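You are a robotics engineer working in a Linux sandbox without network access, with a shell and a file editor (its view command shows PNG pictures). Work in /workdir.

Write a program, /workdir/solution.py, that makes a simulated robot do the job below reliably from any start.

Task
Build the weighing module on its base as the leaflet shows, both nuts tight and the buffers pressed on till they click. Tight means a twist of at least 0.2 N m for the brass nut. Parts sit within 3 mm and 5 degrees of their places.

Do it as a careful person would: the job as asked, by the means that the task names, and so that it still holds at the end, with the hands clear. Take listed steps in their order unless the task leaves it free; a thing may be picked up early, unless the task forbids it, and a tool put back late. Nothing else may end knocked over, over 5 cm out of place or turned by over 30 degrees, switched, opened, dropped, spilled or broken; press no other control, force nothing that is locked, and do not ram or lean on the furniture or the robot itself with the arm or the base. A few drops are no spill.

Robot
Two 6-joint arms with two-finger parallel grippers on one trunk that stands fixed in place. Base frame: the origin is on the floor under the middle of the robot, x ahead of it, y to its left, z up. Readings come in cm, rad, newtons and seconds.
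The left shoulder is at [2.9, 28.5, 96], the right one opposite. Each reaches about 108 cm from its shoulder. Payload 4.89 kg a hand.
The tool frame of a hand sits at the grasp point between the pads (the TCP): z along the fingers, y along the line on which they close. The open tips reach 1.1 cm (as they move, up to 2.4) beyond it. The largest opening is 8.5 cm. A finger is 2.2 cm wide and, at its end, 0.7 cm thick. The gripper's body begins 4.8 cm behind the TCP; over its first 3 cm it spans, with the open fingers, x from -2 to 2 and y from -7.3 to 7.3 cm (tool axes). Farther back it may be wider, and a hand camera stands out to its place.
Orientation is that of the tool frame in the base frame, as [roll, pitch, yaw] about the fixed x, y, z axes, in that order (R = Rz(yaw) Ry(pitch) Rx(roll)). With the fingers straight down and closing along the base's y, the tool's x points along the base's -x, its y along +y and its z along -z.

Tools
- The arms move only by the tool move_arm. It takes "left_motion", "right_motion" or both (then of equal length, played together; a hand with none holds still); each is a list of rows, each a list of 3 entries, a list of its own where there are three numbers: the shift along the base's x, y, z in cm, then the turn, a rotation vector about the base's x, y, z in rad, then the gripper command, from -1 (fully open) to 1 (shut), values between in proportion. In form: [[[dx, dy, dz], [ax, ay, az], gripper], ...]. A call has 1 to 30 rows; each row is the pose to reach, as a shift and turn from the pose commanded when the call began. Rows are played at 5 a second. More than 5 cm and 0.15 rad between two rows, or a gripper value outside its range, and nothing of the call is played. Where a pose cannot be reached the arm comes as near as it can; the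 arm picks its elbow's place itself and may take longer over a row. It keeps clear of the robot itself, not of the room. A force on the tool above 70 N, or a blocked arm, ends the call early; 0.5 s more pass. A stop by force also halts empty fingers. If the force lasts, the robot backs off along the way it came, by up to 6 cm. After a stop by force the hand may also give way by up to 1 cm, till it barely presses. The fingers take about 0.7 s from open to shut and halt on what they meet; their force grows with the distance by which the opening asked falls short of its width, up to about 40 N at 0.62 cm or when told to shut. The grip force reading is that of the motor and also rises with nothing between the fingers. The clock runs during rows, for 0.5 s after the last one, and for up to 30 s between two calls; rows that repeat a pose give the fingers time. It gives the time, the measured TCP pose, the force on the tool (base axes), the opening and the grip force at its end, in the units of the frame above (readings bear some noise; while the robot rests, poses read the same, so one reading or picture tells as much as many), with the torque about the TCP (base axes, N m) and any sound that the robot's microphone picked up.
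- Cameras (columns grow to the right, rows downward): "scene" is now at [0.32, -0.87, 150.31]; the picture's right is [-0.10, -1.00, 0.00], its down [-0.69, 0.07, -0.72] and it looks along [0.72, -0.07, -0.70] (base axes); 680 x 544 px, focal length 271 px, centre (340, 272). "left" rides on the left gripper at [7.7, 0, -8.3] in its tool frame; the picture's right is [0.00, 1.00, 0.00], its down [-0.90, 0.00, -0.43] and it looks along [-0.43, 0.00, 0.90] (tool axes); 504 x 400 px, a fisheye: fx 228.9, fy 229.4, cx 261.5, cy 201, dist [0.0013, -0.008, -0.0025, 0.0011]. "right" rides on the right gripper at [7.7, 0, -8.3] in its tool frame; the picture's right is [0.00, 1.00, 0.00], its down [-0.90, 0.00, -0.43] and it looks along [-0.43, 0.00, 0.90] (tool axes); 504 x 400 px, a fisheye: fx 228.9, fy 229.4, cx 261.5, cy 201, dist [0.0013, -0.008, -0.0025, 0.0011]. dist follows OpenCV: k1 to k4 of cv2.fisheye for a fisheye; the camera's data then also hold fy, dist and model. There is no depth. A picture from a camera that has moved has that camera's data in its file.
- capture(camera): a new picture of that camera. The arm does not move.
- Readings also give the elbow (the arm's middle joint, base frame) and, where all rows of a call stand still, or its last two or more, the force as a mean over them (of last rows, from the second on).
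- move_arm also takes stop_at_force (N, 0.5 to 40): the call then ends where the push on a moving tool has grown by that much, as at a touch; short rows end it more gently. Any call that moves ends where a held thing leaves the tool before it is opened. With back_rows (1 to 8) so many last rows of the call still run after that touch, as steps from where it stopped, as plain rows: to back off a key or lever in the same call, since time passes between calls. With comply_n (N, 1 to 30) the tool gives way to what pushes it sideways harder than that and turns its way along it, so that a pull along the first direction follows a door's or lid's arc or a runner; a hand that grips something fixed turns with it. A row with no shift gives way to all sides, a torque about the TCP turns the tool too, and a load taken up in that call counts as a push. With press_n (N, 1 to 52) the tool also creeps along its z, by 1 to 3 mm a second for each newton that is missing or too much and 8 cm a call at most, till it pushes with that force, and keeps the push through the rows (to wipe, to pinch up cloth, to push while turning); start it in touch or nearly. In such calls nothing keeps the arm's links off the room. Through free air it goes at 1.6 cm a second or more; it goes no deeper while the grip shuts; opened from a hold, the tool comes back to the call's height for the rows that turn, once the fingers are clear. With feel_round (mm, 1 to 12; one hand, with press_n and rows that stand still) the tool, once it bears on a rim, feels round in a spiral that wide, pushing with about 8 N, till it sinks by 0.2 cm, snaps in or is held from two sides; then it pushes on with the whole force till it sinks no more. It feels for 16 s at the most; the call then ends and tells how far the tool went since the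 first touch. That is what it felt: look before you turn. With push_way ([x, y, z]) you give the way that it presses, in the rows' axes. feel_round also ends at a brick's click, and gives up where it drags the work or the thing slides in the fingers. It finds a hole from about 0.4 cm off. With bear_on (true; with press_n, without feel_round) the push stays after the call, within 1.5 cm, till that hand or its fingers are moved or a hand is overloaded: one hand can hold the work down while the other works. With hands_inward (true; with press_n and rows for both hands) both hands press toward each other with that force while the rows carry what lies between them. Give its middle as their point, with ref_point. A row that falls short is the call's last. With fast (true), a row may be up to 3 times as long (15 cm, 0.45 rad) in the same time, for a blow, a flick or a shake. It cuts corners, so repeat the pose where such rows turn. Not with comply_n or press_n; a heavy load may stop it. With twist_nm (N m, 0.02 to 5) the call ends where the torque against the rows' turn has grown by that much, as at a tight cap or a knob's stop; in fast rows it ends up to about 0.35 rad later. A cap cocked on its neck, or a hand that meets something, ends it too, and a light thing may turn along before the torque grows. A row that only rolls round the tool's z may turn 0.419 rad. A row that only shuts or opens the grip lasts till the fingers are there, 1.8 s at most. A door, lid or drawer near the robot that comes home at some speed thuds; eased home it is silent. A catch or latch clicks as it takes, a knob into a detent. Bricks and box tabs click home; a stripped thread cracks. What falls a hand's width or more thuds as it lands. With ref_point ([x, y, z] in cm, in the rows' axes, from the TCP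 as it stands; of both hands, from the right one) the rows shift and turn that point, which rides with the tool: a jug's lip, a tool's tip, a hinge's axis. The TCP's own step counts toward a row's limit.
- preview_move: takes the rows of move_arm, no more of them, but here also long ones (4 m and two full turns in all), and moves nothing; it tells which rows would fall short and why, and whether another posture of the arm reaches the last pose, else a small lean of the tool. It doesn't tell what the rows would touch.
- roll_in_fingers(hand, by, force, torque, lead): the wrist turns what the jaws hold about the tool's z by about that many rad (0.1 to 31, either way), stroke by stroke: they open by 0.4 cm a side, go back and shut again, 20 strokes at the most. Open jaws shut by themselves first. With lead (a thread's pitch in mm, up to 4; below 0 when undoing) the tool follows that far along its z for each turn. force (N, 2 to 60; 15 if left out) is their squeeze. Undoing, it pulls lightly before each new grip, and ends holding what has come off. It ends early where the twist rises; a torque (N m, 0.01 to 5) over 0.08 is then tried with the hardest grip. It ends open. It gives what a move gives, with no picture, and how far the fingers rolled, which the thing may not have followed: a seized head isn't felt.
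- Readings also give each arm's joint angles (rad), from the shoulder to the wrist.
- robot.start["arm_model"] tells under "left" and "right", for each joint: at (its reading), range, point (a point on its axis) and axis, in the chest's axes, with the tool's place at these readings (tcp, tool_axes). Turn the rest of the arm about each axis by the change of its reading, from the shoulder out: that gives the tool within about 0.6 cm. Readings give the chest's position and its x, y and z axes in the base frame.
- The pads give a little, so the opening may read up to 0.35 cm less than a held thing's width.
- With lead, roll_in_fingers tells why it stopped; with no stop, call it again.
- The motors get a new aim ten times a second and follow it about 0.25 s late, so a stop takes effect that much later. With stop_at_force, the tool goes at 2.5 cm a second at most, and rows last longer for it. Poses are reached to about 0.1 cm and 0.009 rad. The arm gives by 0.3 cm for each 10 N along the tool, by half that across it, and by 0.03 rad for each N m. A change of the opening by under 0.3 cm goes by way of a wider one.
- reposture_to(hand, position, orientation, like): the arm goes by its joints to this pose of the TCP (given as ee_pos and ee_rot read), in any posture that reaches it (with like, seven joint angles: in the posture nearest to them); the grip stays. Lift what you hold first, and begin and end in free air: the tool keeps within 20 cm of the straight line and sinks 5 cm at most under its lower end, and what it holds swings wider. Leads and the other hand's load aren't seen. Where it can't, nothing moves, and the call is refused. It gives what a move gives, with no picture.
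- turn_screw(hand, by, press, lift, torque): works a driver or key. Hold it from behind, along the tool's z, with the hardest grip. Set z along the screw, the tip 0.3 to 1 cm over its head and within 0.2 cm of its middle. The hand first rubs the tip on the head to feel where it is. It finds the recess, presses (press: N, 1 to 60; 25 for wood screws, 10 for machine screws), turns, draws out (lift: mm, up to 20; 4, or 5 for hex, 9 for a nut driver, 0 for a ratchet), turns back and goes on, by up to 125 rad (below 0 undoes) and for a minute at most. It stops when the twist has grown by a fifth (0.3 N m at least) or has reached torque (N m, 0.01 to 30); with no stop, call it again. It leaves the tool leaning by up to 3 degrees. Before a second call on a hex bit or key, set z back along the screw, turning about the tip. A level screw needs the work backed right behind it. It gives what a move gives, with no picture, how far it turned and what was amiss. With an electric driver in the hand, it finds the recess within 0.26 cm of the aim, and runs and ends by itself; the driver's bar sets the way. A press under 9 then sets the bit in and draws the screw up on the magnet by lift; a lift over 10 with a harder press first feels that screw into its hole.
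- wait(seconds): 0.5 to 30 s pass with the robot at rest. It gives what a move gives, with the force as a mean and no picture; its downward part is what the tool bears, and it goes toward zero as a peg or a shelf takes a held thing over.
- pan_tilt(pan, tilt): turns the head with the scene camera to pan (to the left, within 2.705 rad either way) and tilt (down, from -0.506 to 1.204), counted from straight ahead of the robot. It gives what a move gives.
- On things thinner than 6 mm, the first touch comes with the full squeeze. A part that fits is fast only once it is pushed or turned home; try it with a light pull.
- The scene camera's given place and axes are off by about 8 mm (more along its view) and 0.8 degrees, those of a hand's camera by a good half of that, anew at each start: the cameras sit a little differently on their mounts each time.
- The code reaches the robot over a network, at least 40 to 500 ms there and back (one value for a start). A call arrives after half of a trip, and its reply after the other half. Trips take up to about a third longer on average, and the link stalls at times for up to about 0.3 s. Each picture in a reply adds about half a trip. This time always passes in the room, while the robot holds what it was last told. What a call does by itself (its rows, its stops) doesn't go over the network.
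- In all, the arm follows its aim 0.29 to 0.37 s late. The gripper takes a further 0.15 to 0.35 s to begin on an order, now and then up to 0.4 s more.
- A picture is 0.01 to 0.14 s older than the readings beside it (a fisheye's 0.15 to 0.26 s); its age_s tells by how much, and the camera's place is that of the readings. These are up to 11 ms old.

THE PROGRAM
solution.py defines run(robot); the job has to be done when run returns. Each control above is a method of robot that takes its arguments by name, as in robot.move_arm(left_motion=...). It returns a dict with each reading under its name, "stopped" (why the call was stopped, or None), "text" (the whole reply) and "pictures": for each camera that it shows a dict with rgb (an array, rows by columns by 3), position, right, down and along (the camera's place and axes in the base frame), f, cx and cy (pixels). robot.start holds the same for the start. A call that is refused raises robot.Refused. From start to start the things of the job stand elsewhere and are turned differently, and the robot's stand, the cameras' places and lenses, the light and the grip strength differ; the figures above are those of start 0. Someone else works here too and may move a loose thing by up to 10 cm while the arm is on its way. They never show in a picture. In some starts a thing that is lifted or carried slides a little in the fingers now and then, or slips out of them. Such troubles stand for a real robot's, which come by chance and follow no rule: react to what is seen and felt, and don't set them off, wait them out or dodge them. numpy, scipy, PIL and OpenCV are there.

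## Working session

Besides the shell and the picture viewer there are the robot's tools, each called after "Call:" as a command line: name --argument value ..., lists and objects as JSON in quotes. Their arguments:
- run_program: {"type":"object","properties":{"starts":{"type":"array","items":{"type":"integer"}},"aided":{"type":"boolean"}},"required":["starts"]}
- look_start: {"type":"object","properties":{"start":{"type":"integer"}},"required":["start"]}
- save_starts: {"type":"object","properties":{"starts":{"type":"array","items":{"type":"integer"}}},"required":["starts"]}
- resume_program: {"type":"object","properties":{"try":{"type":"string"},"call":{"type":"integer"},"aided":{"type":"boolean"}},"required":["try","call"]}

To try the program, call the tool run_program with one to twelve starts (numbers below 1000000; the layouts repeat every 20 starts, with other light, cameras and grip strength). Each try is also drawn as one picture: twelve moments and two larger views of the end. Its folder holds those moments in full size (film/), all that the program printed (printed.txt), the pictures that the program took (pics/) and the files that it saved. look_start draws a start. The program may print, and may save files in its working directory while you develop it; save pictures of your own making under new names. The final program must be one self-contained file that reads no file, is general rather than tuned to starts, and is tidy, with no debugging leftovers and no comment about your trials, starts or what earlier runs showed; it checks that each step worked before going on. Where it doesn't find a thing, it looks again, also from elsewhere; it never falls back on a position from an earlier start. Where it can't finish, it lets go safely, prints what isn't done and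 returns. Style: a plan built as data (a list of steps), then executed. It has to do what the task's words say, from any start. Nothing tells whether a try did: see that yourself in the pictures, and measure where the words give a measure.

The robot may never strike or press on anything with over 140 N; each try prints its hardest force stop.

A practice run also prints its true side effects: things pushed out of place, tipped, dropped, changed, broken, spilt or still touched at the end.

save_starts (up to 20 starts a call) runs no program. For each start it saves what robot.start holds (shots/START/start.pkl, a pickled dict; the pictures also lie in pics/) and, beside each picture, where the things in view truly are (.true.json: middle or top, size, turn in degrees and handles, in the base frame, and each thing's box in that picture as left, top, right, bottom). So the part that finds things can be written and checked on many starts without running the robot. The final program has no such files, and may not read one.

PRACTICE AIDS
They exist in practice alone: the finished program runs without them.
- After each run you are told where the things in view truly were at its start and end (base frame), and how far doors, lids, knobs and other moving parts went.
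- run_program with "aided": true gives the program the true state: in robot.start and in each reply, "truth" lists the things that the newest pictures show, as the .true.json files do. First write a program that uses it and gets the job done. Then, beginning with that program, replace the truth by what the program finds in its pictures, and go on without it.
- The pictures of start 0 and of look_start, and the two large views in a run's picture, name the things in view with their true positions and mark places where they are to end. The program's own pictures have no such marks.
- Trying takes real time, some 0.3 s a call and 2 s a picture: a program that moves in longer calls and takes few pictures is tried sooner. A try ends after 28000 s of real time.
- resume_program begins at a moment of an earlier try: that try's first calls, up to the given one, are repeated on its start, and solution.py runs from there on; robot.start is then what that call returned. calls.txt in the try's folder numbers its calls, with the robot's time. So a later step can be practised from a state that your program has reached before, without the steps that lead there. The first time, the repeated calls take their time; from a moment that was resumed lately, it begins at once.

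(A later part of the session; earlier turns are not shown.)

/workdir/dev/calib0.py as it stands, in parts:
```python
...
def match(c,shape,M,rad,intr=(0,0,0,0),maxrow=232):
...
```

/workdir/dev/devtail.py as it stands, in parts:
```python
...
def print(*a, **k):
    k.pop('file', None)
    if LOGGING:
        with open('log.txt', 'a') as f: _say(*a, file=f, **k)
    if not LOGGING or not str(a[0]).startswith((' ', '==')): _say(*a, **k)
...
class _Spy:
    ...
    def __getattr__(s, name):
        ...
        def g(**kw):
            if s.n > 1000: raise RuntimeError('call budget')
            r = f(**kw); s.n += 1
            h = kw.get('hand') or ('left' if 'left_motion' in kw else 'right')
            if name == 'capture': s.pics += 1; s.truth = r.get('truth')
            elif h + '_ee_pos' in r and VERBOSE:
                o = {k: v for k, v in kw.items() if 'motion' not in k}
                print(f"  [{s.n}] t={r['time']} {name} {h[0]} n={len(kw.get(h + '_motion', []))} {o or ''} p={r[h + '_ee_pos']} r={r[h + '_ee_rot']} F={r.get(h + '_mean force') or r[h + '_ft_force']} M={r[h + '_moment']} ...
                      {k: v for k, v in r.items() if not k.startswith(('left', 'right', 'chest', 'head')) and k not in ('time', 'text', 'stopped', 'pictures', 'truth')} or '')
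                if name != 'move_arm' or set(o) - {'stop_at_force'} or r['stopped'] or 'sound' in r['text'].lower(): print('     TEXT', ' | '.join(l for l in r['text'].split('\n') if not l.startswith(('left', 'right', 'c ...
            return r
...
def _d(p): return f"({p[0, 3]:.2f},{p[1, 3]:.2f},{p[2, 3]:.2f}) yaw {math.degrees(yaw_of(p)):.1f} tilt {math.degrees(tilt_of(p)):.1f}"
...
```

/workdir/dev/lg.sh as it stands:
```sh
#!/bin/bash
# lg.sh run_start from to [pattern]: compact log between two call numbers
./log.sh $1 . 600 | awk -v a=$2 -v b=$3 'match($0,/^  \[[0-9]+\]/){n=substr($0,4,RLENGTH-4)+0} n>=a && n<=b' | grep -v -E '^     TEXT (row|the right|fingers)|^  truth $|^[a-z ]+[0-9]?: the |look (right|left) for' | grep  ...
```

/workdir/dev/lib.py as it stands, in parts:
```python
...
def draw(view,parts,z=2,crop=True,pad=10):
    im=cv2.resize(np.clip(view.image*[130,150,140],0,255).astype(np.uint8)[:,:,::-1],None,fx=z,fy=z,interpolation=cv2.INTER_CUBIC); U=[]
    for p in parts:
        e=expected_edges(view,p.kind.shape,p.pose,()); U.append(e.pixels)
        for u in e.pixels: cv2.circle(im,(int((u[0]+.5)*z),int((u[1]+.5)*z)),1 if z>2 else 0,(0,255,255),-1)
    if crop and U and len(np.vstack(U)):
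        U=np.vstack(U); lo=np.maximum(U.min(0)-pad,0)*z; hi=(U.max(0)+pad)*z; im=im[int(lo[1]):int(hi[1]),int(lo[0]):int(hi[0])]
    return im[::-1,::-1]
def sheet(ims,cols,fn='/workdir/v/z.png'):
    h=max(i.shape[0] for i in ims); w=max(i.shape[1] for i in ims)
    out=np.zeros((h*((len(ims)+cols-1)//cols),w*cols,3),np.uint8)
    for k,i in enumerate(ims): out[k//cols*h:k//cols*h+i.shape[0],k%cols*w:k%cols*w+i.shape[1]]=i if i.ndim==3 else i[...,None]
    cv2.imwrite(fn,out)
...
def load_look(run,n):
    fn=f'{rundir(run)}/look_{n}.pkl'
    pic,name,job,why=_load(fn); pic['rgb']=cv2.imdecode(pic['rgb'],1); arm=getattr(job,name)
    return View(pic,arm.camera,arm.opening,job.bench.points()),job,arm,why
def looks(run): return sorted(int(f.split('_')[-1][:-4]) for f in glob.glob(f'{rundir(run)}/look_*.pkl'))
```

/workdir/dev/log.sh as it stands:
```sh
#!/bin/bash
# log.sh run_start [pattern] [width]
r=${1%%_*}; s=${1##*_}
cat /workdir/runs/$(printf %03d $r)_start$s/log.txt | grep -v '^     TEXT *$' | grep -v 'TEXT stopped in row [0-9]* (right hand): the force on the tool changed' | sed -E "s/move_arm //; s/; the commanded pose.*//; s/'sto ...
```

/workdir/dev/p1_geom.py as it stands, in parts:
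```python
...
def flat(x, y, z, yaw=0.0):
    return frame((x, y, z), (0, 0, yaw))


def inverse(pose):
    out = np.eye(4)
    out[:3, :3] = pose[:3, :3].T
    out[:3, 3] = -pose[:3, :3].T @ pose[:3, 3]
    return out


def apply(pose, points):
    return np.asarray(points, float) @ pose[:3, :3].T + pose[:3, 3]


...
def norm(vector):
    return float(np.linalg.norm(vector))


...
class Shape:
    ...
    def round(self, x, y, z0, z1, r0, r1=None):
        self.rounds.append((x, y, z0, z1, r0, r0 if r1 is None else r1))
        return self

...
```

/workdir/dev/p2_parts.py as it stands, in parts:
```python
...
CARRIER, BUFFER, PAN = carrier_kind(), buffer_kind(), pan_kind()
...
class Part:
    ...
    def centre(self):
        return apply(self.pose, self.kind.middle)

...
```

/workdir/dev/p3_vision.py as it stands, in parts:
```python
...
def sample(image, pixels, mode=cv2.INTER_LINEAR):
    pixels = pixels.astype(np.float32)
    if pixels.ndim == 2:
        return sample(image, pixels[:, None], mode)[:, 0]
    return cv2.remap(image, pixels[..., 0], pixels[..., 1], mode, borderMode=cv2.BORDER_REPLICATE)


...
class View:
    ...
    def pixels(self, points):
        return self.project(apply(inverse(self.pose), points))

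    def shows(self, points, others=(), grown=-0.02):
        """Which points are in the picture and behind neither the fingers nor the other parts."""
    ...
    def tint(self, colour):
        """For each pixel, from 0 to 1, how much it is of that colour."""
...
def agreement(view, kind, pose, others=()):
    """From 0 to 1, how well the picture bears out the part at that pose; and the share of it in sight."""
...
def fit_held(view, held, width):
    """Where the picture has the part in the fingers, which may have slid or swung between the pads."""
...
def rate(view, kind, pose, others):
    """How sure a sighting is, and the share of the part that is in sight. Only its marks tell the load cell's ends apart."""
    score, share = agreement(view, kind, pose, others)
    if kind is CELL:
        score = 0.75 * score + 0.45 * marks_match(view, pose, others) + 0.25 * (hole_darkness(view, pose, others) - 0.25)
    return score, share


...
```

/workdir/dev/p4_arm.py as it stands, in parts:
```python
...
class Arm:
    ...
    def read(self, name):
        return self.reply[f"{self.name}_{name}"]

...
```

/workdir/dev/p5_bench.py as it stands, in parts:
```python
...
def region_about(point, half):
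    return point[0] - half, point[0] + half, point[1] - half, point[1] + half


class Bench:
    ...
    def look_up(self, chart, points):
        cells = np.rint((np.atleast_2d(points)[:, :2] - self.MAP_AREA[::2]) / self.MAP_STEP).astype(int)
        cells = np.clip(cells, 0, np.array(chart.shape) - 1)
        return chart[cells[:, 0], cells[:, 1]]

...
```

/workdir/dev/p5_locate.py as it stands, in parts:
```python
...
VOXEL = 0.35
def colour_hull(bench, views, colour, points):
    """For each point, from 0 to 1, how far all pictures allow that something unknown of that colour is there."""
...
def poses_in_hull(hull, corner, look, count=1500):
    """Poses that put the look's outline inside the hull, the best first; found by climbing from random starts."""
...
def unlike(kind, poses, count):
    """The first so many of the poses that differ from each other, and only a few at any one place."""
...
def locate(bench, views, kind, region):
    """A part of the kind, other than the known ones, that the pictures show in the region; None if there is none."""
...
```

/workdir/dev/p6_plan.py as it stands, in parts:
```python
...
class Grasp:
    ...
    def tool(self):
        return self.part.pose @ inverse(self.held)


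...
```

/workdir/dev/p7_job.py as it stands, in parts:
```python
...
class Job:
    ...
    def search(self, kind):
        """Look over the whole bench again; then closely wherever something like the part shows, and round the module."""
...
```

```bash
cd /workdir/dev; echo "--17 buffer"; ./lg.sh 19_17 296 326 . 190; echo "--17 nut"; ./lg.sh 19_17 87 96 . 170; echo "--20 pan"; ./lg.sh 19_20 366 376 . 170;  ./lg.sh 19_20 432 444 . 170; echo "--23"; ./lg.sh 19_23 229 234 . 170
```

```text
--17 buffer
  [296] t1020 r [65.11,-5.87,81.77] r[-3.142,-0.002,-2.824] F=[0.23,0.32,-0.58] M=[-0.01,-0.01,-0.01] w=3.0  
  [297] t1022 r [65.1,-5.87,81.78] r[-3.142,-0.002,-2.824] F=[0.05,0.25,0.1] M=[0.0,-0.01,0.0] w=3.6  
  sight True (65.19,-5.93,74.02) yaw -0.0 tilt 0.0
  [299] t1025 r [65.17,-5.97,81.88] r[-3.142,-0.002,-2.824] F=[-0.12,0.14,-0.05] M=[0.01,-0.03,0.02] w=3.6  
  [300] t1029 r {saf: 8} [65.24,-5.89,76.98] r[3.141,-0.002,-2.833] F=[0.03,0.16,0.14] M=[-0.01,0.01,-0.01] w=3.6  
  sight True (65.21,-5.88,74.02) yaw -0.0 tilt 0.0
  [302] t1032 r [65.24,-5.88,76.98] r[3.141,-0.002,-2.833] F=[0.1,0.01,0.19] M=[-0.03,-0.01,0.03] w=1.77  
  [303] t1035 r {saf: 12} [65.21,-5.8,79.08] r[3.141,-0.002,-2.833] F=[-0.04,-0.25,-0.1] M=[0.02,0.0,0.02] w=1.77  
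  pick True 1.77
== line_up buffer 2 (checkpoint 303)
  [304] t1039 r [80.58,-19.11,86.41] r[-3.136,-0.001,3.135] F=[0.04,-0.06,-0.23] M=[-0.01,0.01,-0.01] w=1.74  
  hold moved [-0.815 -0.    -0.072] [-0.     0.078  0.   ] agree 0.57 0.56 centre [ 81.5  -19.13  85.08]
  [306] t1041 r [79.64,-19.07,85.15] r[-3.14,0.08,3.135] F=[0.24,0.05,-0.06] M=[-0.02,0.0,0.0] w=1.74  
  hold moved [ 0.652  0.012 -1.036] [-0.    -0.049 -0.001] agree 0.87 0.38 centre [ 79.84 -19.1   84.85]
  [308] t1043 r [80.36,-19.27,83.88] r[3.136,0.028,3.134] F=[-0.22,0.4,-0.05] M=[0.0,0.04,0.03] w=1.74  
  [309] t1046 r {saf: 6} [80.48,-19.15,83.12] r[3.136,0.028,3.134] F=[-0.2,-0.2,1.2] M=[-0.01,-0.01,-0.04] w=1.74 row 11: FORCE
  lower gap 0.65
  [310] t1057 r {FEEL10 3} [80.67,-19.24,82.83] r[3.122,0.025,3.137] F=[-0.41,-0.02,7.76] M=[0.06,-0.01,-0.01] w=1.74 row 2: SANK
  [311] t1058 r {'press_n': 14} [80.66,-19.26,82.75] r[3.121,0.023,3.137] F=[-1.25,0.05,8.85] M=[0.11,0.14,0.03] w=1.74  
  [312] t1075 r {FEEL10 4} [80.84,-19.2,82.89] r[-3.119,0.035,3.074] F=[-1.02,-0.01,7.78] M=[-0.12,-0.01,0.03] w=1.74  {'went': [0.13,0.04,0.13]}
  [313] t1077 r {'press_n': 20} [80.78,-19.22,82.78] r[-3.121,0.038,3.074] F=[0.92,-5.79,14.87] M=[-0.13,-0.03,-0.04] w=1.74  
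  [314] t1078 r [80.62,-19.0,83.32] r[-3.124,0.03,3.075] F=[0.12,-0.54,0.11] M=[0.02,-0.01,0.0] w=1.74  
!! Trouble in click at call 314: the pan buffer did not click
== buffer 2 (checkpoint 314)
  [315] t1081 r [72.82,-19.53,79.0] r[3.14,0.033,-2.831] F=[0.16,0.19,0.08] M=[-0.05,0.01,0.01] w=1.74  
  hold moved [ 0.013  0.001 -0.007] [ 0.  0. -0.] agree 0.78 0.40 centre [ 72.93 -19.48  78.68]
  [317] t1084 r [72.87,-19.63,78.48] r[3.14,0.033,-2.833] F=[0.08,0.07,0.05] M=[-0.01,0.01,-0.01] w=1.74  
  [318] t1087 r {saf: 4} [72.9,-19.58,76.45] r[-3.135,0.028,-2.831] F=[-0.4,1.0,2.0] M=[0.02,0.03,0.0] w=1.74 row 12: FORCE
  [319] t1089 r [72.9,-19.58,76.45] r[-3.135,0.028,-2.831] F=[0.21,-0.05,0.16] M=[-0.02,-0.02,0.04] w=2.99  
  [320] t1091 r [72.88,-19.58,77.98] r[-3.135,0.028,-2.831] F=[0.18,0.08,-0.41] M=[0.0,-0.02,0.04] w=2.99  
  [321] t1093 r [72.73,-19.65,81.35] r[-3.135,0.028,-2.831] F=[-0.23,-0.07,0.49] M=[-0.02,0.03,-0.01] w=2.99  
  put down; astray ['(73.06,-19.53,74.61) yaw -0.2 tilt 0.4']
  [322] t1096 r [74.38,-19.35,91.35] r[3.136,0.002,-3.003] F=[-0.03,-0.16,-0.07] M=[0.02,0.01,0.0] w=2.99  
  [323] t1098 r [74.38,-19.34,91.35] r[3.136,0.002,-3.003] F=[-0.21,-0.03,0.0] M=[-0.01,-0.04,0.0] w=8.53  
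  [325] t1103 r [72.1,-16.34,91.21] r[3.141,0.297,1.878] F=[-0.13,-0.17,0.27] M=[-0.01,0.01,-0.01] w=8.53  
--17 nut
  [87] t233 r [75.97,-42.08,81.52] r[3.14,0.004,2.834] F=[0.57,0.2,-0.61] M=[0.0,0.0,0.05] w=4.16  
  [88] t234 r [75.96,-42.08,81.53] r[3.14,0.004,2.834] F=[0.05,0.22,0.07] M=[-0.02,0.0,0.04] w=4.47  
  sight True (75.99,-42.05,74.02) yaw 0.0 tilt 0.0
  [90] t237 r [76.09,-42.09,81.74] r[-3.141,-0.002,2.828] F=[-0.1,-0.16,0.11] M=[-0.02,-0.03,0.01] w=4.47  
  [91] t241 r {saf: 8} [75.98,-42.06,76.83] r[-3.141,-0.002,2.828] F=[0.02,-0.13,-0.09] M=[-0.01,0.0,0.01] w=4.47  
  sight True (76.05,-42.06,74.02) yaw 0.0 tilt 0.0
  [93] t244 r [75.98,-42.06,76.84] r[-3.141,-0.002,2.828] F=[-0.05,0.26,0.11] M=[-0.01,0.0,0.01] w=2.58  
  [94] t247 r {saf: 12} [75.99,-42.06,78.84] r[-3.141,-0.002,2.828] F=[0.11,0.03,0.32] M=[0.0,0.01,0.03] w=0.0 row 6: the held thing left the tool
!! Trouble in pick at call 94: the brass nut did not come up with the hand
== lower nut (checkpoint 94)
  [95] t249 r [76.06,-42.05,84.88] r[-3.141,-0.002,2.828] F=[-0.51,0.05,-0.15] M=[-0.03,0.01,-0.05] w=0.0  
  [96] t252 r [76.06,-42.05,84.87] r[-3.141,-0.002,2.828] F=[-0.07,-0.15,-0.05] M=[-0.02,-0.02,-0.02] w=8.51  
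--20 pan
  [366] t1072 r [80.19,-35.28,77.03] r[3.138,-0.002,-3.114] F=[0.31,-0.07,0.14] M=[-0.09,0.02,-0.07] w=0.29  
  [367] t1074 r {saf: 12} [80.17,-35.38,79.08] r[3.136,0.0,-3.115] F=[0.34,-0.44,-2.32] M=[0.11,-0.04,-0.01] w=0.29  
  pick True 0.29
== line_up pan (checkpoint 367)
  [368] t1079 r [79.2,-14.02,88.76] r[-3.14,0.003,-1.59] F=[0.04,0.09,-2.53] M=[0.0,0.12,0.0] w=0.29  
  hold moved [ 0.034  0.002 -0.029] [ 0.002 -0.     0.009] agree 0.69 0.56 centre [ 85.05 -14.21  86.68]
  base moved (0.01,0.24,0.00) yaw 0.1 tilt 0.0
  [370] t1081 r [79.33,-14.12,87.57] r[3.138,0.004,-1.583] F=[0.02,-0.25,-2.65] M=[-0.01,0.12,0.02] w=0.29  
  hold moved [ 0.004  0.002 -0.008] [0.001 0.    0.001] agree 0.71 0.56 centre [ 85.15 -14.27  85.47]
  [372] t1082 r [79.51,-14.12,87.3] r[3.138,0.004,-1.583] F=[0.03,0.08,-2.27] M=[-0.01,0.11,0.01] w=0.29  
  [373] t1085 r {saf: 4} [79.58,-14.21,86.73] r[-3.138,-0.005,-1.572] F=[-0.8,-0.3,-1.3] M=[-0.03,0.04,0.01] w=0.29 row 9: FORCE
  lower gap 0.92
  [374] t1086 r [79.59,-14.15,87.51] r[-3.14,-0.005,-1.574] F=[0.11,-0.31,-2.16] M=[-0.02,0.12,0.0] w=0.29  
!! Trouble in lay at call 374: the weighing pan did not go over the buffers' tips
== pan (checkpoint 374)
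  [375] t1091 r [85.48,-26.26,79.58] r[3.135,0.005,-3.132] F=[0.41,0.02,-2.99] M=[0.15,0.02,0.0] w=0.29  
  hold moved [0.028 0.003 0.014] [-0.001  0.005 -0.005] agree 0.79 0.57 centre [ 85.51 -32.1   77.43]
  [432] t1191 r [85.44,-26.29,82.19] r[-3.138,-0.005,3.138] F=[-0.06,0.1,0.06] M=[0.03,-0.02,0.02] w=2.07  
  [433] t1194 r {saf: 8} [85.34,-26.18,77.11] r[-3.14,0.002,3.138] F=[0.2,0.05,-0.43] M=[0.01,0.0,-0.01] w=2.07  
  sight True (85.39,-32.04,74.00) yaw -0.0 tilt 0.0
  [435] t1197 r [85.33,-26.19,77.12] r[3.136,0.002,3.138] F=[0.1,-0.08,0.36] M=[0.02,-0.11,0.01] w=0.28  
  [436] t1199 r {saf: 12} [85.24,-26.17,79.08] r[3.136,0.002,3.136] F=[0.04,-0.05,-2.44] M=[0.16,0.01,-0.02] w=0.28  
  pick True 0.28
== line_up pan (checkpoint 436)
  [437] t1203 r [79.48,-14.16,88.74] r[-3.14,-0.004,-1.594] F=[-0.06,0.27,-2.48] M=[0.0,0.14,0.0] w=0.28  
  hold moved [ 0.059  0.014 -0.008] [0.001 0.002 0.009] agree 0.71 0.56 centre [ 85.31 -14.35  86.65]
  [439] t1205 r [79.39,-14.17,87.54] r[3.138,0.005,-1.583] F=[0.01,-0.03,-2.49] M=[-0.02,0.16,0.0] w=0.28  
  hold moved [0.006 0.003 0.023] [-0.001  0.003 -0.   ] agree 0.71 0.57 centre [ 85.22 -14.28  85.41]
  [441] t1207 r [79.38,-14.19,87.36] r[3.141,0.007,-1.574] F=[0.08,-0.14,-2.35] M=[-0.02,0.11,0.01] w=0.28  
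  [442] t1211 r {saf: 4} [79.21,-14.17,85.84] r[-3.138,0.004,-1.583] F=[0.4,0.1,-1.7] M=[-0.03,0.06,-0.02] w=0.28 row 15: FORCE
  lower gap 0.02
  fitted,off home [-0.126  0.015  0.017] [-0.001 -0.003 -0.002]
  [443] t1212 r [79.21,-14.17,85.85] r[-3.138,0.005,-1.583] F=[0.08,0.14,-0.27] M=[-0.01,-0.02,0.03] w=1.48  
  [444] t1214 r [79.33,-14.16,87.36] r[-3.138,0.005,-1.583] F=[-0.05,0.26,0.17] M=[0.03,0.0,-0.01] w=1.48  
--23
  inspect upper nut err (-0.00,-0.02,0.08) yaw 0.0 tilt 0.0 score 0.93 in base frame (3.25,-0.06,6.60) yaw 0.1 tilt 0.0 world (85.16,-19.22,80.60) yaw -89.6 tilt 0.0
== buffer 1 (checkpoint 229)
  choose right direct pan buffer (68.41,-40.82,74.00) yaw -0.0 tilt 0.0 cost 0.02 lean 0.00 w 1.78 open 3.6
  [230] t841 r [68.23,-40.77,81.85] r[3.14,-0.002,2.826] F=[0.44,0.13,-0.31] M=[-0.03,0.03,-0.03] w=3.86  
  [231] t843 r [68.23,-40.77,81.86] r[3.14,-0.002,2.826] F=[0.15,-0.05,0.08] M=[-0.02,-0.04,-0.03] w=3.58  
  sight False (68.41,-40.82,74.00) yaw -0.0 tilt 0.0
  [233] t847 r [69.83,-41.07,91.27] r[3.14,-0.004,2.945] F=[0.11,0.07,0.18] M=[0.01,-0.04,0.0] w=3.58  
  [234] t849 r [69.83,-41.07,91.27] r[3.14,-0.004,2.945] F=[0.04,-0.02,0.02] M=[-0.03,0.01,0.01] w=8.49  
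```

```bash
cd /workdir/dev; for s in 15 16 17 18 19 20 21 22 23 24 26 27; do echo -n "$s: "; python - <<E
import re
L=open('/workdir/runs/019_start$s/log.txt').read().split('\n')
out=[];rolled=0;M=None;snaps=0
for l in L:
    if 'roll_in_fingers' in l and l.startswith('  ['):
        rolled+=float(re.search(r"'fingers rolled': ([\d.-]+)",l).group(1))
    m=re.search(r' M=\[(.*?)\]',l)
    if m: M=float(m.group(1).split(',')[2])
    if l.startswith('  fitted') and rolled: out.append(f'rolled {rolled:.0f} M {M}'); rolled=0
    if l.startswith('  [') and "'heard'" in l: out.append(re.search(r"'heard': '(.*?)'",l).group(1).replace('a ',''))
print(out)
E
done
```

```text
15: ['rolled 33 M 0.3', 'rolled 33 M 0.37', 'snap', 'snap', 'snap', 'snap']
16: ['rolled 37 M 0.35', 'rolled 53 M 0.33', 'snap', 'snap', 'snap', 'snap']
17: ['rolled 33 M 0.39', 'rolled 33 M 0.4', 'snap', 'snap', 'snap', 'snap']
18: ['rolled 33 M 0.36', 'rolled 33 M 0.32', 'snap', 'snap', 'snap', 'snap']
19: ['rolled 33 M 0.35', 'rolled 33 M 0.28', 'snap', 'snap', 'snap', 'snap']
20: ['rolled 33 M 0.36', 'rolled 33 M 0.32', 'snap', 'snap', 'snap', 'snap']
21: ['rolled 33 M 0.32', 'rolled 33 M 0.35', 'snap', 'snap', 'snap', 'snap']
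22: ['rolled 42 M 0.31', 'rolled 34 M 0.28', 'snap', 'snap', 'snap', 'snap']
23: ['rolled 33 M 0.33', 'rolled 34 M 0.35', 'snap', 'snap', 'snap', 'snap']
24: ['rolled 39 M 0.28', 'rolled 41 M 0.33', 'snap', 'snap', 'snap', 'snap']
26: ['rolled 33 M 0.39', 'rolled 33 M 0.43', 'snap', 'snap', 'snap', 'snap']
27: ['rolled 33 M 0.3', 'rolled 33 M 0.31', 'snap', 'snap', 'snap', 'snap']
```

```bash
cd /workdir/dev; cat > t19.py <<'E'
exec(open("lib.py").read())
ims=[]
for n in (301,305,307,316):
    v,job,arm,why=load_look('19_17',n)
    held=arm.held
    if held:
        pose,score=fit_held(v,held,arm.width); print(n,why,(inverse(v.tool)@pose)[:3,3],score,'prior',held.pose[:3,3],agreement(v,BUFFER,v.tool@held.pose))
        P=[Part(BUFFER,pose)]
    else: P=[]
    ims.append(draw(v,P,4,crop=False)[::-1,::-1][4*170:4*300,4*200:4*325][::-1,::-1])
sheet(ims,4)
im=cv2.imread('/workdir/v/z.png'); cv2.imwrite('/workdir/v/z.png',cv2.resize(cv2.convertScaleAbs(im,alpha=1.8),None,fx=.65,fy=.65,interpolation=cv2.INTER_AREA))
L=[n for n in looks('19_17') if 322<n<336]; print(L)
V=[load_look('19_17',n) for n in L]; print([x[3] for x in V])
job=V[4][1]; views=[x[0] for x in V[:5]]
print([ (p.kind.name,p.centre.round(1)) for p in job.bench.loose])
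p=locate(job.bench,views,BUFFER,region_about((73.1,-19.5),18)); print(p and (p.centre,p.score,p.fallen,_d(p.pose)))
true=flat(72.62,-19.6,74.02)
print([np.round(rate(v,BUFFER,true,job.bench.module+job.bench.loose),2) for v in views])
E
python t19.py
```

```text
305 measure_hold [-0.786 -0.     2.887] 0.5684594810150696 prior [0.029 0.    2.96 ] (0.2049533826371975, np.float64(0.6451612903225806))
307 measure_hold [-0.134  0.012  1.851] 0.8696356426020937 prior [-0.786 -0.     2.887] (0.5492244290955796, np.float64(0.5645161290322581))
316 measure_hold [-0.121  0.014  1.844] 0.7796319960284249 prior [-0.134  0.012  1.851] (0.807068868704437, np.float64(0.3790322580645161))
[324, 326, 328, 330, 332, 334]
['study', 'look_from', 'look_from', 'look_from', 'look_from', 'study']
[('pan buffer', array([ 91.5, -31.6,  75.6])), ('weighing pan', array([ 77.7, -29.6,  75. ])), ('pan buffer', array([ 76.2, -54.5,  75.6]))]
(array([ 84.948, -17.237,  76.704]), np.float64(0.37468841481669457), True, '(83.70,-16.85,77.53) yaw -17.4 tilt 122.2')
[array([0.64, 1.  ]), array([0.7, 1. ]), array([0.67, 1.  ]), array([0.65, 1.  ]), array([0.77, 1.  ])]
```

View /workdir/v/z.png

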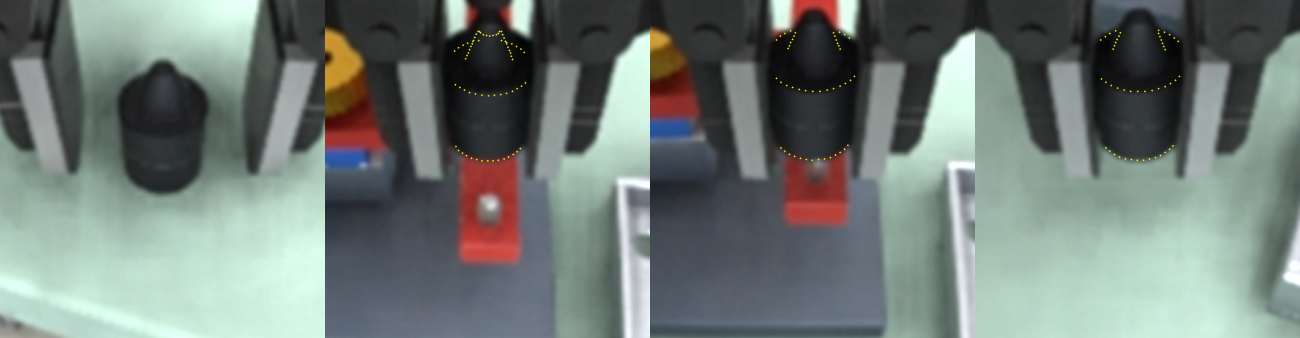

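```bash
cd /workdir/dev; cat > t20.py <<'E'
exec(open("lib.py").read())
V=[load_look('19_17',n) for n in (324,326,328,330,332)]
job=V[4][1]; views=[x[0] for x in V]; b=job.bench
region=region_about((73.1,-19.5),18); level=b.z; kind=BUFFER
corner = np.array([region[0], region[2], level + 0.1])
size = np.ceil(np.array([region[1] - region[0], region[3] - region[2], 10 + kind.radius]) / VOXEL).astype(int)
hull = colour_hull(b, views, kind.colour, corner + VOXEL * np.indices(size).reshape(3, -1).T).reshape(size)
pts=np.array([(72.62,-19.6,z) for z in (74.3,74.8,75.3,75.8,76.3)])
print('hull',colour_hull(b,views,'black',pts)); 
for v in views: print(sample(v.tint('black'),v.pixels(pts)).round(2),sample(v.lightness,v.pixels(pts)).round(2),v.shows(pts,b.module+b.loose))
print('plain',b.look_up(b.plain,pts),(hull>.4).sum())
P=poses_in_hull(hull,corner,kind.looks[0]); print([apply(p,kind.middle).round(1) for p in unlike(kind,P,24)])
ims=[cv2.resize(np.uint8(hull.max(2)*255),None,fx=3,fy=3,interpolation=cv2.INTER_NEAREST)]+[cv2.resize(draw(v,[Part(BUFFER,flat(72.62,-19.6,74.02))],1,crop=False),None,fx=.77,fy=.77) for v in views[:2]]
sheet(ims,3)
E
python t20.py
```

```text
hull [1. 1. 1. 1. 1.]
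[0.95 1.   1.   1.   1.  ] [-1.08 -1.13 -1.2  -1.24 -1.22] [ True  True  True  True  True]
[1.   1.   0.99 1.   1.  ] [-1.55 -1.34 -1.12 -1.42 -1.4 ] [ True  True  True  True  True]
[1. 1. 1. 1. 1.] [-1.35 -1.29 -1.21 -1.24 -1.15] [ True  True  True  True  True]
[1. 1. 1. 1. 1.] [-1.53 -1.41 -1.4  -1.39 -1.29] [ True  True  True  True  True]
[1. 1. 1. 1. 1.] [-1.22 -1.41 -1.54 -1.5  -1.28] [ True  True  True  True  True]
plain [1 1 1 1 1] 2655
[array([ 82.6, -11.1,  77. ]), array([ 82.5, -10.3,  76.9]), array([ 84.2, -17. ,  76.7]), array([ 84.5, -16.5,  76.7]), array([82.5, -9.6, 76.5]), array([ 82.3, -10.7,  77.1]), array([ 81.9, -10. ,  77.1]), array([82.2, -9.9, 77.1]), array([ 84.3, -17.2,  76.6]), array([ 82.8, -13. ,  76.7]), array([ 84.1, -16.9,  77.2]), array([ 83. , -11. ,  76.5]), array([ 84.1, -17.2,  76.9]), array([ 81.9, -10.5,  77.6]), array([82.1, -9.4, 76.7]), array([ 84.5, -17. ,  76.4]), array([ 81.5, -10.9,  77.7]), array([ 82.6, -12.4,  76.9]), array([81.7, -9.6, 77. ]), array([ 84.4, -17.2,  76.1]), array([ 82.5, -12.1,  77.2]), array([ 84.6, -17.5,  76.1]), array([ 82.9, -12.7,  76.7]), array([82.3, -9.3, 76.3])]
```

View /workdir/v/z.png

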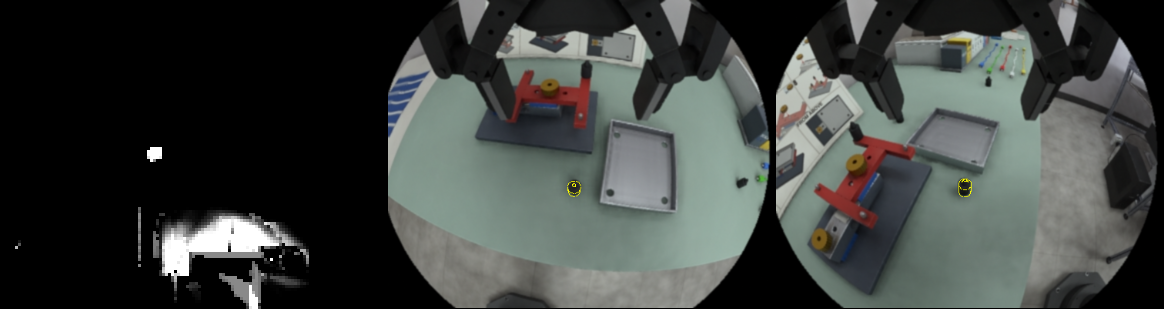

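```bash
cd /workdir/dev; python - <<'E'
import re,glob,numpy as np
for f in sorted(glob.glob('/workdir/runs/019_start*/log.txt')):
    step=''
    for l in open(f):
        if l.startswith('=='): step=l[3:].split(' (')[0]
        m=re.match(r'  hold moved \[(.*?)\] \[(.*?)\] agree (\S+)',l)
        if m:
            d=np.array(m.group(1).split(),float); t=np.array(m.group(2).split(),float)
            if np.linalg.norm(d)>0.2 or np.linalg.norm(t)>0.03 or float(m.group(3))<0.62: print(f.split('/')[3][4:],step,d.round(2),t.round(2),m.group(3))
E
echo; ./lg.sh 19_16 252 276 'roll|fitted|twist|lower' 230; ./log.sh 19_19 'loose:' 420; for s in 15 16 17 18 19 20 21 22 23 24 26 27; do echo -n "$s feel: "; ./log.sh 19_$s 'feel_round|^== line_up' 100 | sed -E 's/.*feel_round.*/F/; s/== line_up (.*) \(.*/|\1/' | tr -d '\n' | sed 's/lower /l/g; s/upper /u/g; s/buffer /b/g; s/load //'; echo; done
```

```text
start16 line_up pan [0.02 0.04 0.42] [-0.01 -0.    0.01] 0.74
start17 lower nut [ 0.04  0.   -0.  ] [-0.  0. -0.] 0.59
start17 lower nut [-0.05  0.    0.  ] [0. 0. 0.] 0.56
start17 line_up buffer 2 [-0.82 -0.   -0.07] [-0.    0.08  0.  ] 0.57
start17 line_up buffer 2 [ 0.65  0.01 -1.04] [-0.   -0.05 -0.  ] 0.87
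start20 lower spacer [-0.16  0.13  0.18] [ 0.   -0.05  0.  ] 0.87
start20 line_up buffer 1 [-0.15  0.    0.21] [ 0.   -0.01  0.  ] 0.95
start20 line_up buffer 3 [-0.2   0.01  0.23] [-0. -0.  0.] 0.96
start20 line_up buffer 4 [-0.22 -0.02  0.34] [0.   0.03 0.  ] 0.86
start20 line_up pan [-0.    0.02  0.62] [ 0.   -0.02  0.01] 0.60
start20 line_up pan [-0.05  0.    0.23] [-0.   -0.01 -0.  ] 0.62
start20 pan [0.06 0.02 0.41] [-0.    0.03  0.  ] 0.78
start24 carrier [-0.07 -0.03 -0.08] [ 0.   -0.04  0.  ] 0.89
start26 line_up buffer 2 [-0.2   0.01 -0.01] [0. 0. 0.] 0.84

  lower gap 0.61
  [256] t841 r {'press_n': 5,'twist_nm': 0.15} [85.14,-14.25,83.88] r[3.137,0.005,2.918] F=[6.1,3.8,3.6] M=[-0.07,-0.15,0.06] w=2.67  
  [257] t846 r {'press_n': 5,'twist_nm': 0.15} [85.08,-14.28,83.84] r[3.136,-0.002,0.707] F=[2.8,2.0,2.8] M=[-0.02,-0.13,0.02] w=2.67  
  [259] t=911.8 roll_in_fingers r n=0 {'hand': 'right','by': 31,'lead': 1.0,'torque': 0.3} [85.08,-14.28,83.66] r[3.141,0.014,0.705] F=[-0.02,0.07,-0.11] M=[-0.02,-0.01,0.0] w=4.12  {'fingers rolled': 15.708,'strokes': 6}
  [260] t=975.8 roll_in_fingers r n=0 {'hand': 'right','by': 31,'lead': 1.0,'torque': 0.3} [85.12,-14.26,83.54] r[-3.135,0.003,0.71] F=[-0.04,0.06,0.24] M=[-0.03,-0.02,0.01] w=4.12  {'fingers rolled': 15.708,'strokes': 6}
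  [261] t=1038.6 roll_in_fingers r n=0 {'hand': 'right','by': 31,'lead': 1.0,'torque': 0.3} [85.13,-14.26,83.45] r[3.14,-0.026,2.789] F=[0.03,-0.02,0.11] M=[-0.03,-0.02,0.02] w=4.04  {'fingers rolled': 7.278,'strokes': 6}
  [262] t=1104.3 roll_in_fingers r n=0 {'hand': 'right','by': 31,'lead': 1.0,'torque': 0.3} [85.12,-14.25,83.46] r[-3.142,-0.023,2.726] F=[0.0,0.01,-0.06] M=[0.01,-0.04,-0.04] w=4.04  {'fingers rolled': 9.39,'strokes': 7}
  [263] t=1143.5 roll_in_fingers r n=0 {'hand': 'right','by': 31,'lead': 1.0,'torque': 0.3} [85.1,-14.25,83.4] r[3.14,-0.03,-3.108] F=[0.18,0.15,0.13] M=[-0.02,0.02,0.0] w=3.99 the twist at the wrist rose to the torque asked for {
  loose: cell (72.2,16.8) -72 s1.23; carrier (90.4,11.6) 174 s0.80; block (68.0,2.5) 77 s0.87; block (69.7,-14.4) 49 s0.91; nut (96.0,-8.0) -0 s0.97; buffer (64.8,-12.8) 0 s0.93; pan (92.0,-39.8) 115 s0.67; nut (76.2,-29.0) -0 s0.92; buffer (78.1,-42.4) 0 s0.94; buffer (72.0,-42.0) 0 s0.88; buffer (80.9,-29.6) 0 s0.88
  loose: cell (72.8,16.9) -73 s1.25; carrier (91.4,12.2) 174 s0.88; block (68.5,3.0) 76 s0.89; block (70.2,-13.9) 48 s0.95; nut (97.3,-7.4) -0 s0.98; buffer (65.2,-12.1) 0 s0.96; pan (93.0,-39.7) 115 s0.78; nut (76.8,-28.3) -0 s0.94; buffer (78.7,-42.1) 0 s0.97; buffer (81.6,-29.0) 0 s0.92; buffer (72.4,-41.7) 0 s0.90
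  loose: pan (92.9,-39.4) 115 s0.84
15 feel: |lspacerFF|cellF|lnut|uspacer|carrierF|unutF|b1|b2|b3F|b4F|pan
16 feel: |lspacerF|cell|lnutF|uspacerF|carrier|carrier|unut|b1F|b2|b3|b4F|pan
17 feel: |lspacer|cell|lnut|uspacer|carrierF|unut|b1F|b2FF|b2F|b3F|b4F|pan
18 feel: |lspacer|cell|lnut|uspacer|carrier|unut|b1F|b2F|b3|b4|pan
19 feel: |lspacer|cell|lnut|uspacerF|carrier|unutF|b1F|b2|b3|b4|pan
20 feel: |lspacer|lspacerF|cellF|lnut|uspacer|carrier|unut|b1F|b2|b3F|b4F|pan|pan|pan|pan
21 feel: |lspacerF|cellF|lnut|uspacerF|carrier|unutF|b1F|b2|b3|b4|pan
22 feel: |lspacer|cellF|lnut|uspacer|carrier|unut|b1|b2|b3|b4F|pan
23 feel: |lspacerF|cellFF|lnutF|uspacer|carrier|unutF|b1F|b2F|b3F|b4F|pan
24 feel: |lspacer|cell|lnut|uspacer|carrier|unut|b1F|b2F|b3|b4|pan
26 feel: |lspacer|cell|lnut|uspacer|carrier|unut|b1F|b2F|b3|b4|pan
27 feel: |lspacerF|cellF|lnut|uspacer|carrier|unut|b1F|b2F|b3|b4|pan
```

```bash
cd /workdir; grep -A1 -E '^  \[(25[5-9]|26[0-9]|27[0-5])\] t' runs/019_start16/log.txt | grep -v '^--' | sed -E 's/move_arm //; s/ g=[0-9.]+//; s/.hand.: .right., .by.: 31, .lead.: 1.0, .torque.: 0.3//' | cut -c1-330 | head -34; echo; grep -A1 'roll_in' runs/019_start24/log.txt | grep -v '^--' | sed -E 's/.hand.: .right., .by.: 31, .lead.: 1.0, .torque.: 0.3//; s/ F=.* w=/ w=/' | cut -c1-260
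```

```text
  [255] t=836.3 r n=15 {'stop_at_force': 6} p=[85.06, -14.21, 83.94] r=[-3.14, -0.002, -0.634] F=[0.1, 1.4, 1.3] M=[0.01, 0.02, -0.02] w=2.67 stopped in row 11 (right hand): the force on the tool changed by as much as was asked; the commanded pose now lies on the row's line, as far along as the tool got {'stopped in row 11 (righ
     TEXT stopped in row 11 (right hand): the force on the tool changed by as much as was asked; the commanded pose now lies on the row's line, as far along as the tool got
  [256] t=841.5 r n=21 {'press_n': 5, 'twist_nm': 0.15} p=[85.14, -14.25, 83.88] r=[3.137, 0.005, 2.918] F=[6.1, 3.8, 3.6] M=[-0.07, -0.15, 0.06] w=2.67  
     TEXT 
  [257] t=846.0 r n=17 {'press_n': 5, 'twist_nm': 0.15} p=[85.08, -14.28, 83.84] r=[3.136, -0.002, 0.707] F=[2.8, 2.0, 2.8] M=[-0.02, -0.13, 0.02] w=2.67  
     TEXT 
  [258] t=848.5 r n=9 {'stop_at_force': 6} p=[85.08, -14.28, 83.84] r=[3.136, -0.004, 0.707] F=[0.9, 0.8, -0.9] M=[0.03, -0.02, -0.01] w=2.67 stopped in row 9 (right hand): the force on the tool changed by as much as was asked; the commanded pose now lies on the row's line, as far along as the tool got {'stopped in row 9 (right 
     TEXT stopped in row 9 (right hand): the force on the tool changed by as much as was asked; the commanded pose now lies on the row's line, as far along as the tool got
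  [259] t=911.8 roll_in_fingers r n=0 {} p=[85.08, -14.28, 83.66] r=[3.141, 0.014, 0.705] F=[-0.02, 0.07, -0.11] M=[-0.02, -0.01, 0.0] w=4.12  {'fingers rolled': 15.708, 'strokes': 6}
     TEXT fingers rolled: 15.708 | strokes: 6
  [260] t=975.8 roll_in_fingers r n=0 {} p=[85.12, -14.26, 83.54] r=[-3.135, 0.003, 0.71] F=[-0.04, 0.06, 0.24] M=[-0.03, -0.02, 0.01] w=4.12  {'fingers rolled': 15.708, 'strokes': 6}
     TEXT fingers rolled: 15.708 | strokes: 6
  [261] t=1038.6 roll_in_fingers r n=0 {} p=[85.13, -14.26, 83.45] r=[3.14, -0.026, 2.789] F=[0.03, -0.02, 0.11] M=[-0.03, -0.02, 0.02] w=4.04  {'fingers rolled': 7.278, 'strokes': 6}
     TEXT fingers rolled: 7.278 | strokes: 6
  [262] t=1104.3 roll_in_fingers r n=0 {} p=[85.12, -14.25, 83.46] r=[-3.142, -0.023, 2.726] F=[0.0, 0.01, -0.06] M=[0.01, -0.04, -0.04] w=4.04  {'fingers rolled': 9.39, 'strokes': 7}
     TEXT fingers rolled: 9.39 | strokes: 7
  [263] t=1143.5 roll_in_fingers r n=0 {} p=[85.1, -14.25, 83.4] r=[3.14, -0.03, -3.108] F=[0.18, 0.15, 0.13] M=[-0.02, 0.02, 0.0] w=3.99 the twist at the wrist rose to the torque asked for {'fingers rolled': 2.566, 'strokes': 5}
     TEXT fingers rolled: 2.566 | strokes: 5 | stopped: the twist at the wrist rose to the torque asked for
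  [264] t=1145.5 r n=2  p=[85.1, -14.25, 83.4] r=[3.14, -0.03, -3.108] F=[-0.29, 0.03, 0.14] M=[0.01, 0.02, 0.02] w=2.64  
  [265] t=1147.7 r n=2  p=[85.09, -14.25, 83.4] r=[3.14, -0.03, -3.128] F=[-1.4, -0.5, 0.5] M=[-0.02, -0.01, 0.18] w=2.64  
  [266] t=1149.1 r n=2  p=[85.09, -14.25, 83.41] r=[3.14, -0.03, 3.126] F=[0.5, 0.0, -0.9] M=[0.02, 0.04, 0.22] w=2.68  
  [267] t=1150.4 r n=2  p=[85.1, -14.25, 83.41] r=[3.14, -0.03, 3.096] F=[0.2, -0.3, 0.6] M=[0.03, 0.02, 0.21] w=2.68  
  [268] t=1151.8 r n=2  p=[85.12, -14.25, 83.41] r=[3.14, -0.032, 3.065] F=[-2.3, -0.3, -0.4] M=[-0.03, 0.01, 0.23] w=2.68  
  [269] t=1153.1 r n=2  p=[85.12, -14.24, 83.42] r=[-3.136, -0.031, 3.035] F=[0.4, 3.0, -0.4] M=[0.01, 0.01, 0.2] w=2.68  
  [270] t=1154.5 r n=2  p=[85.12, -14.24, 83.43] r=[-3.139, -0.033, 3.002] F=[-0.4, -0.4, 0.8] M=[0.05, -0.01, 0.19] w=2.68  
  [271] t=1156.7 r n=2  p=[85.13, -14.25, 83.43] r=[-3.14, -0.033, 2.97] F=[0.9, 0.0, 0.0] M=[-0.01, -0.06, 0.13] w=2.68  
  [272] t=1158.0 r n=2  p=[85.13, -14.25, 83.42] r=[-3.14, -0.032, 2.941] F=[-0.6, 0.0, 3.0] M=[0.03, -0.02, 0.19] w=2.68  
  [273] t=1159.4 r n=2  p=[85.14, -14.24, 83.41] r=[-3.133, -0.031, 2.91] F=[0.5, -1.9, 2.2] M=[0.07, -0.02, 0.09] w=2.68  
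  [274] t=1160.8 r n=2  p=[85.13, -14.24, 83.4] r=[-3.133, -0.032, 2.876] F=[-0.3, 0.2, 3.3] M=[0.04, 0.01, 0.11] w=2.68  
  [275] t=1162.1 r n=2  p=[85.12, -14.24, 83.4] r=[-3.135, -0.032, 2.854] F=[-0.2, -0.2, -1.1] M=[0.03, -0.01, 0.14] w=2.68  
  [276] t=1163.5 r n=2  p=[85.12, -14.24, 83.4] r=[-3.135, -0.031, 2.819] F=[0.8, 0.0, -0.7] M=[0.02, -0.01, 0.08] w=2.68  

  [104] t=303.0 roll_in_fingers r n=0 {} p=[85.18, -3.76, 81.8] r=[3.131, 0.002, 0.843] w=4.04 g=0.0  {'fingers rolled': 15.708, 'strokes': 6}
     TEXT fingers rolled: 15.708 | strokes: 6
  [105] t=366.1 roll_in_fingers r n=0 {} p=[85.15, -3.83, 81.57] r=[3.137, 0.005, 0.836] w=4.04 g=0.0  {'fingers rolled': 15.708, 'strokes': 6}
     TEXT fingers rolled: 15.708 | strokes: 6
  [106] t=401.4 roll_in_fingers r n=0 {} p=[85.15, -3.81, 81.57] r=[-3.137, -0.006, -2.969] w=4.04 g=0.1 the twist at the wrist rose to the torque asked for {'fingers rolled': 3.63, 'strokes': 4}
     TEXT fingers rolled: 3.63 | strokes: 4 | stopped: the twist at the wrist rose to the torque asked for
  [120] t=472.0 roll_in_fingers r n=0 {} p=[85.25, -3.72, 81.57] r=[3.139, -0.01, -2.04] w=4.08 g=0.1 the twist at the wrist rose to the torque asked for {'fingers rolled': 4.276, 'strokes': 7}
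     TEXT fingers rolled: 4.276 | strokes: 7 | stopped: the twist at the wrist rose to the torque asked for
  [228] t=758.7 roll_in_fingers r n=0 {} p=[85.17, -14.17, 83.63] r=[-3.14, -0.005, 0.716] w=4.05 g=0.0  {'fingers rolled': 15.708, 'strokes': 6}
     TEXT fingers rolled: 15.708 | strokes: 6
  [229] t=821.1 roll_in_fingers r n=0 {} p=[85.13, -14.16, 83.51] r=[3.133, -0.005, 0.712] w=4.05 g=0.0  {'fingers rolled': 15.708, 'strokes': 6}
     TEXT fingers rolled: 15.708 | strokes: 6
  [230] t=895.1 roll_in_fingers r n=0 {} p=[85.19, -14.13, 83.42] r=[-3.138, 0.002, -2.819] w=4.05 g=0.1 the twist at the wrist rose to the torque asked for {'fingers rolled': 9.721, 'strokes': 8}
     TEXT fingers rolled: 9.721 | strokes: 8 | stopped: the twist at the wrist rose to the torque asked for
```

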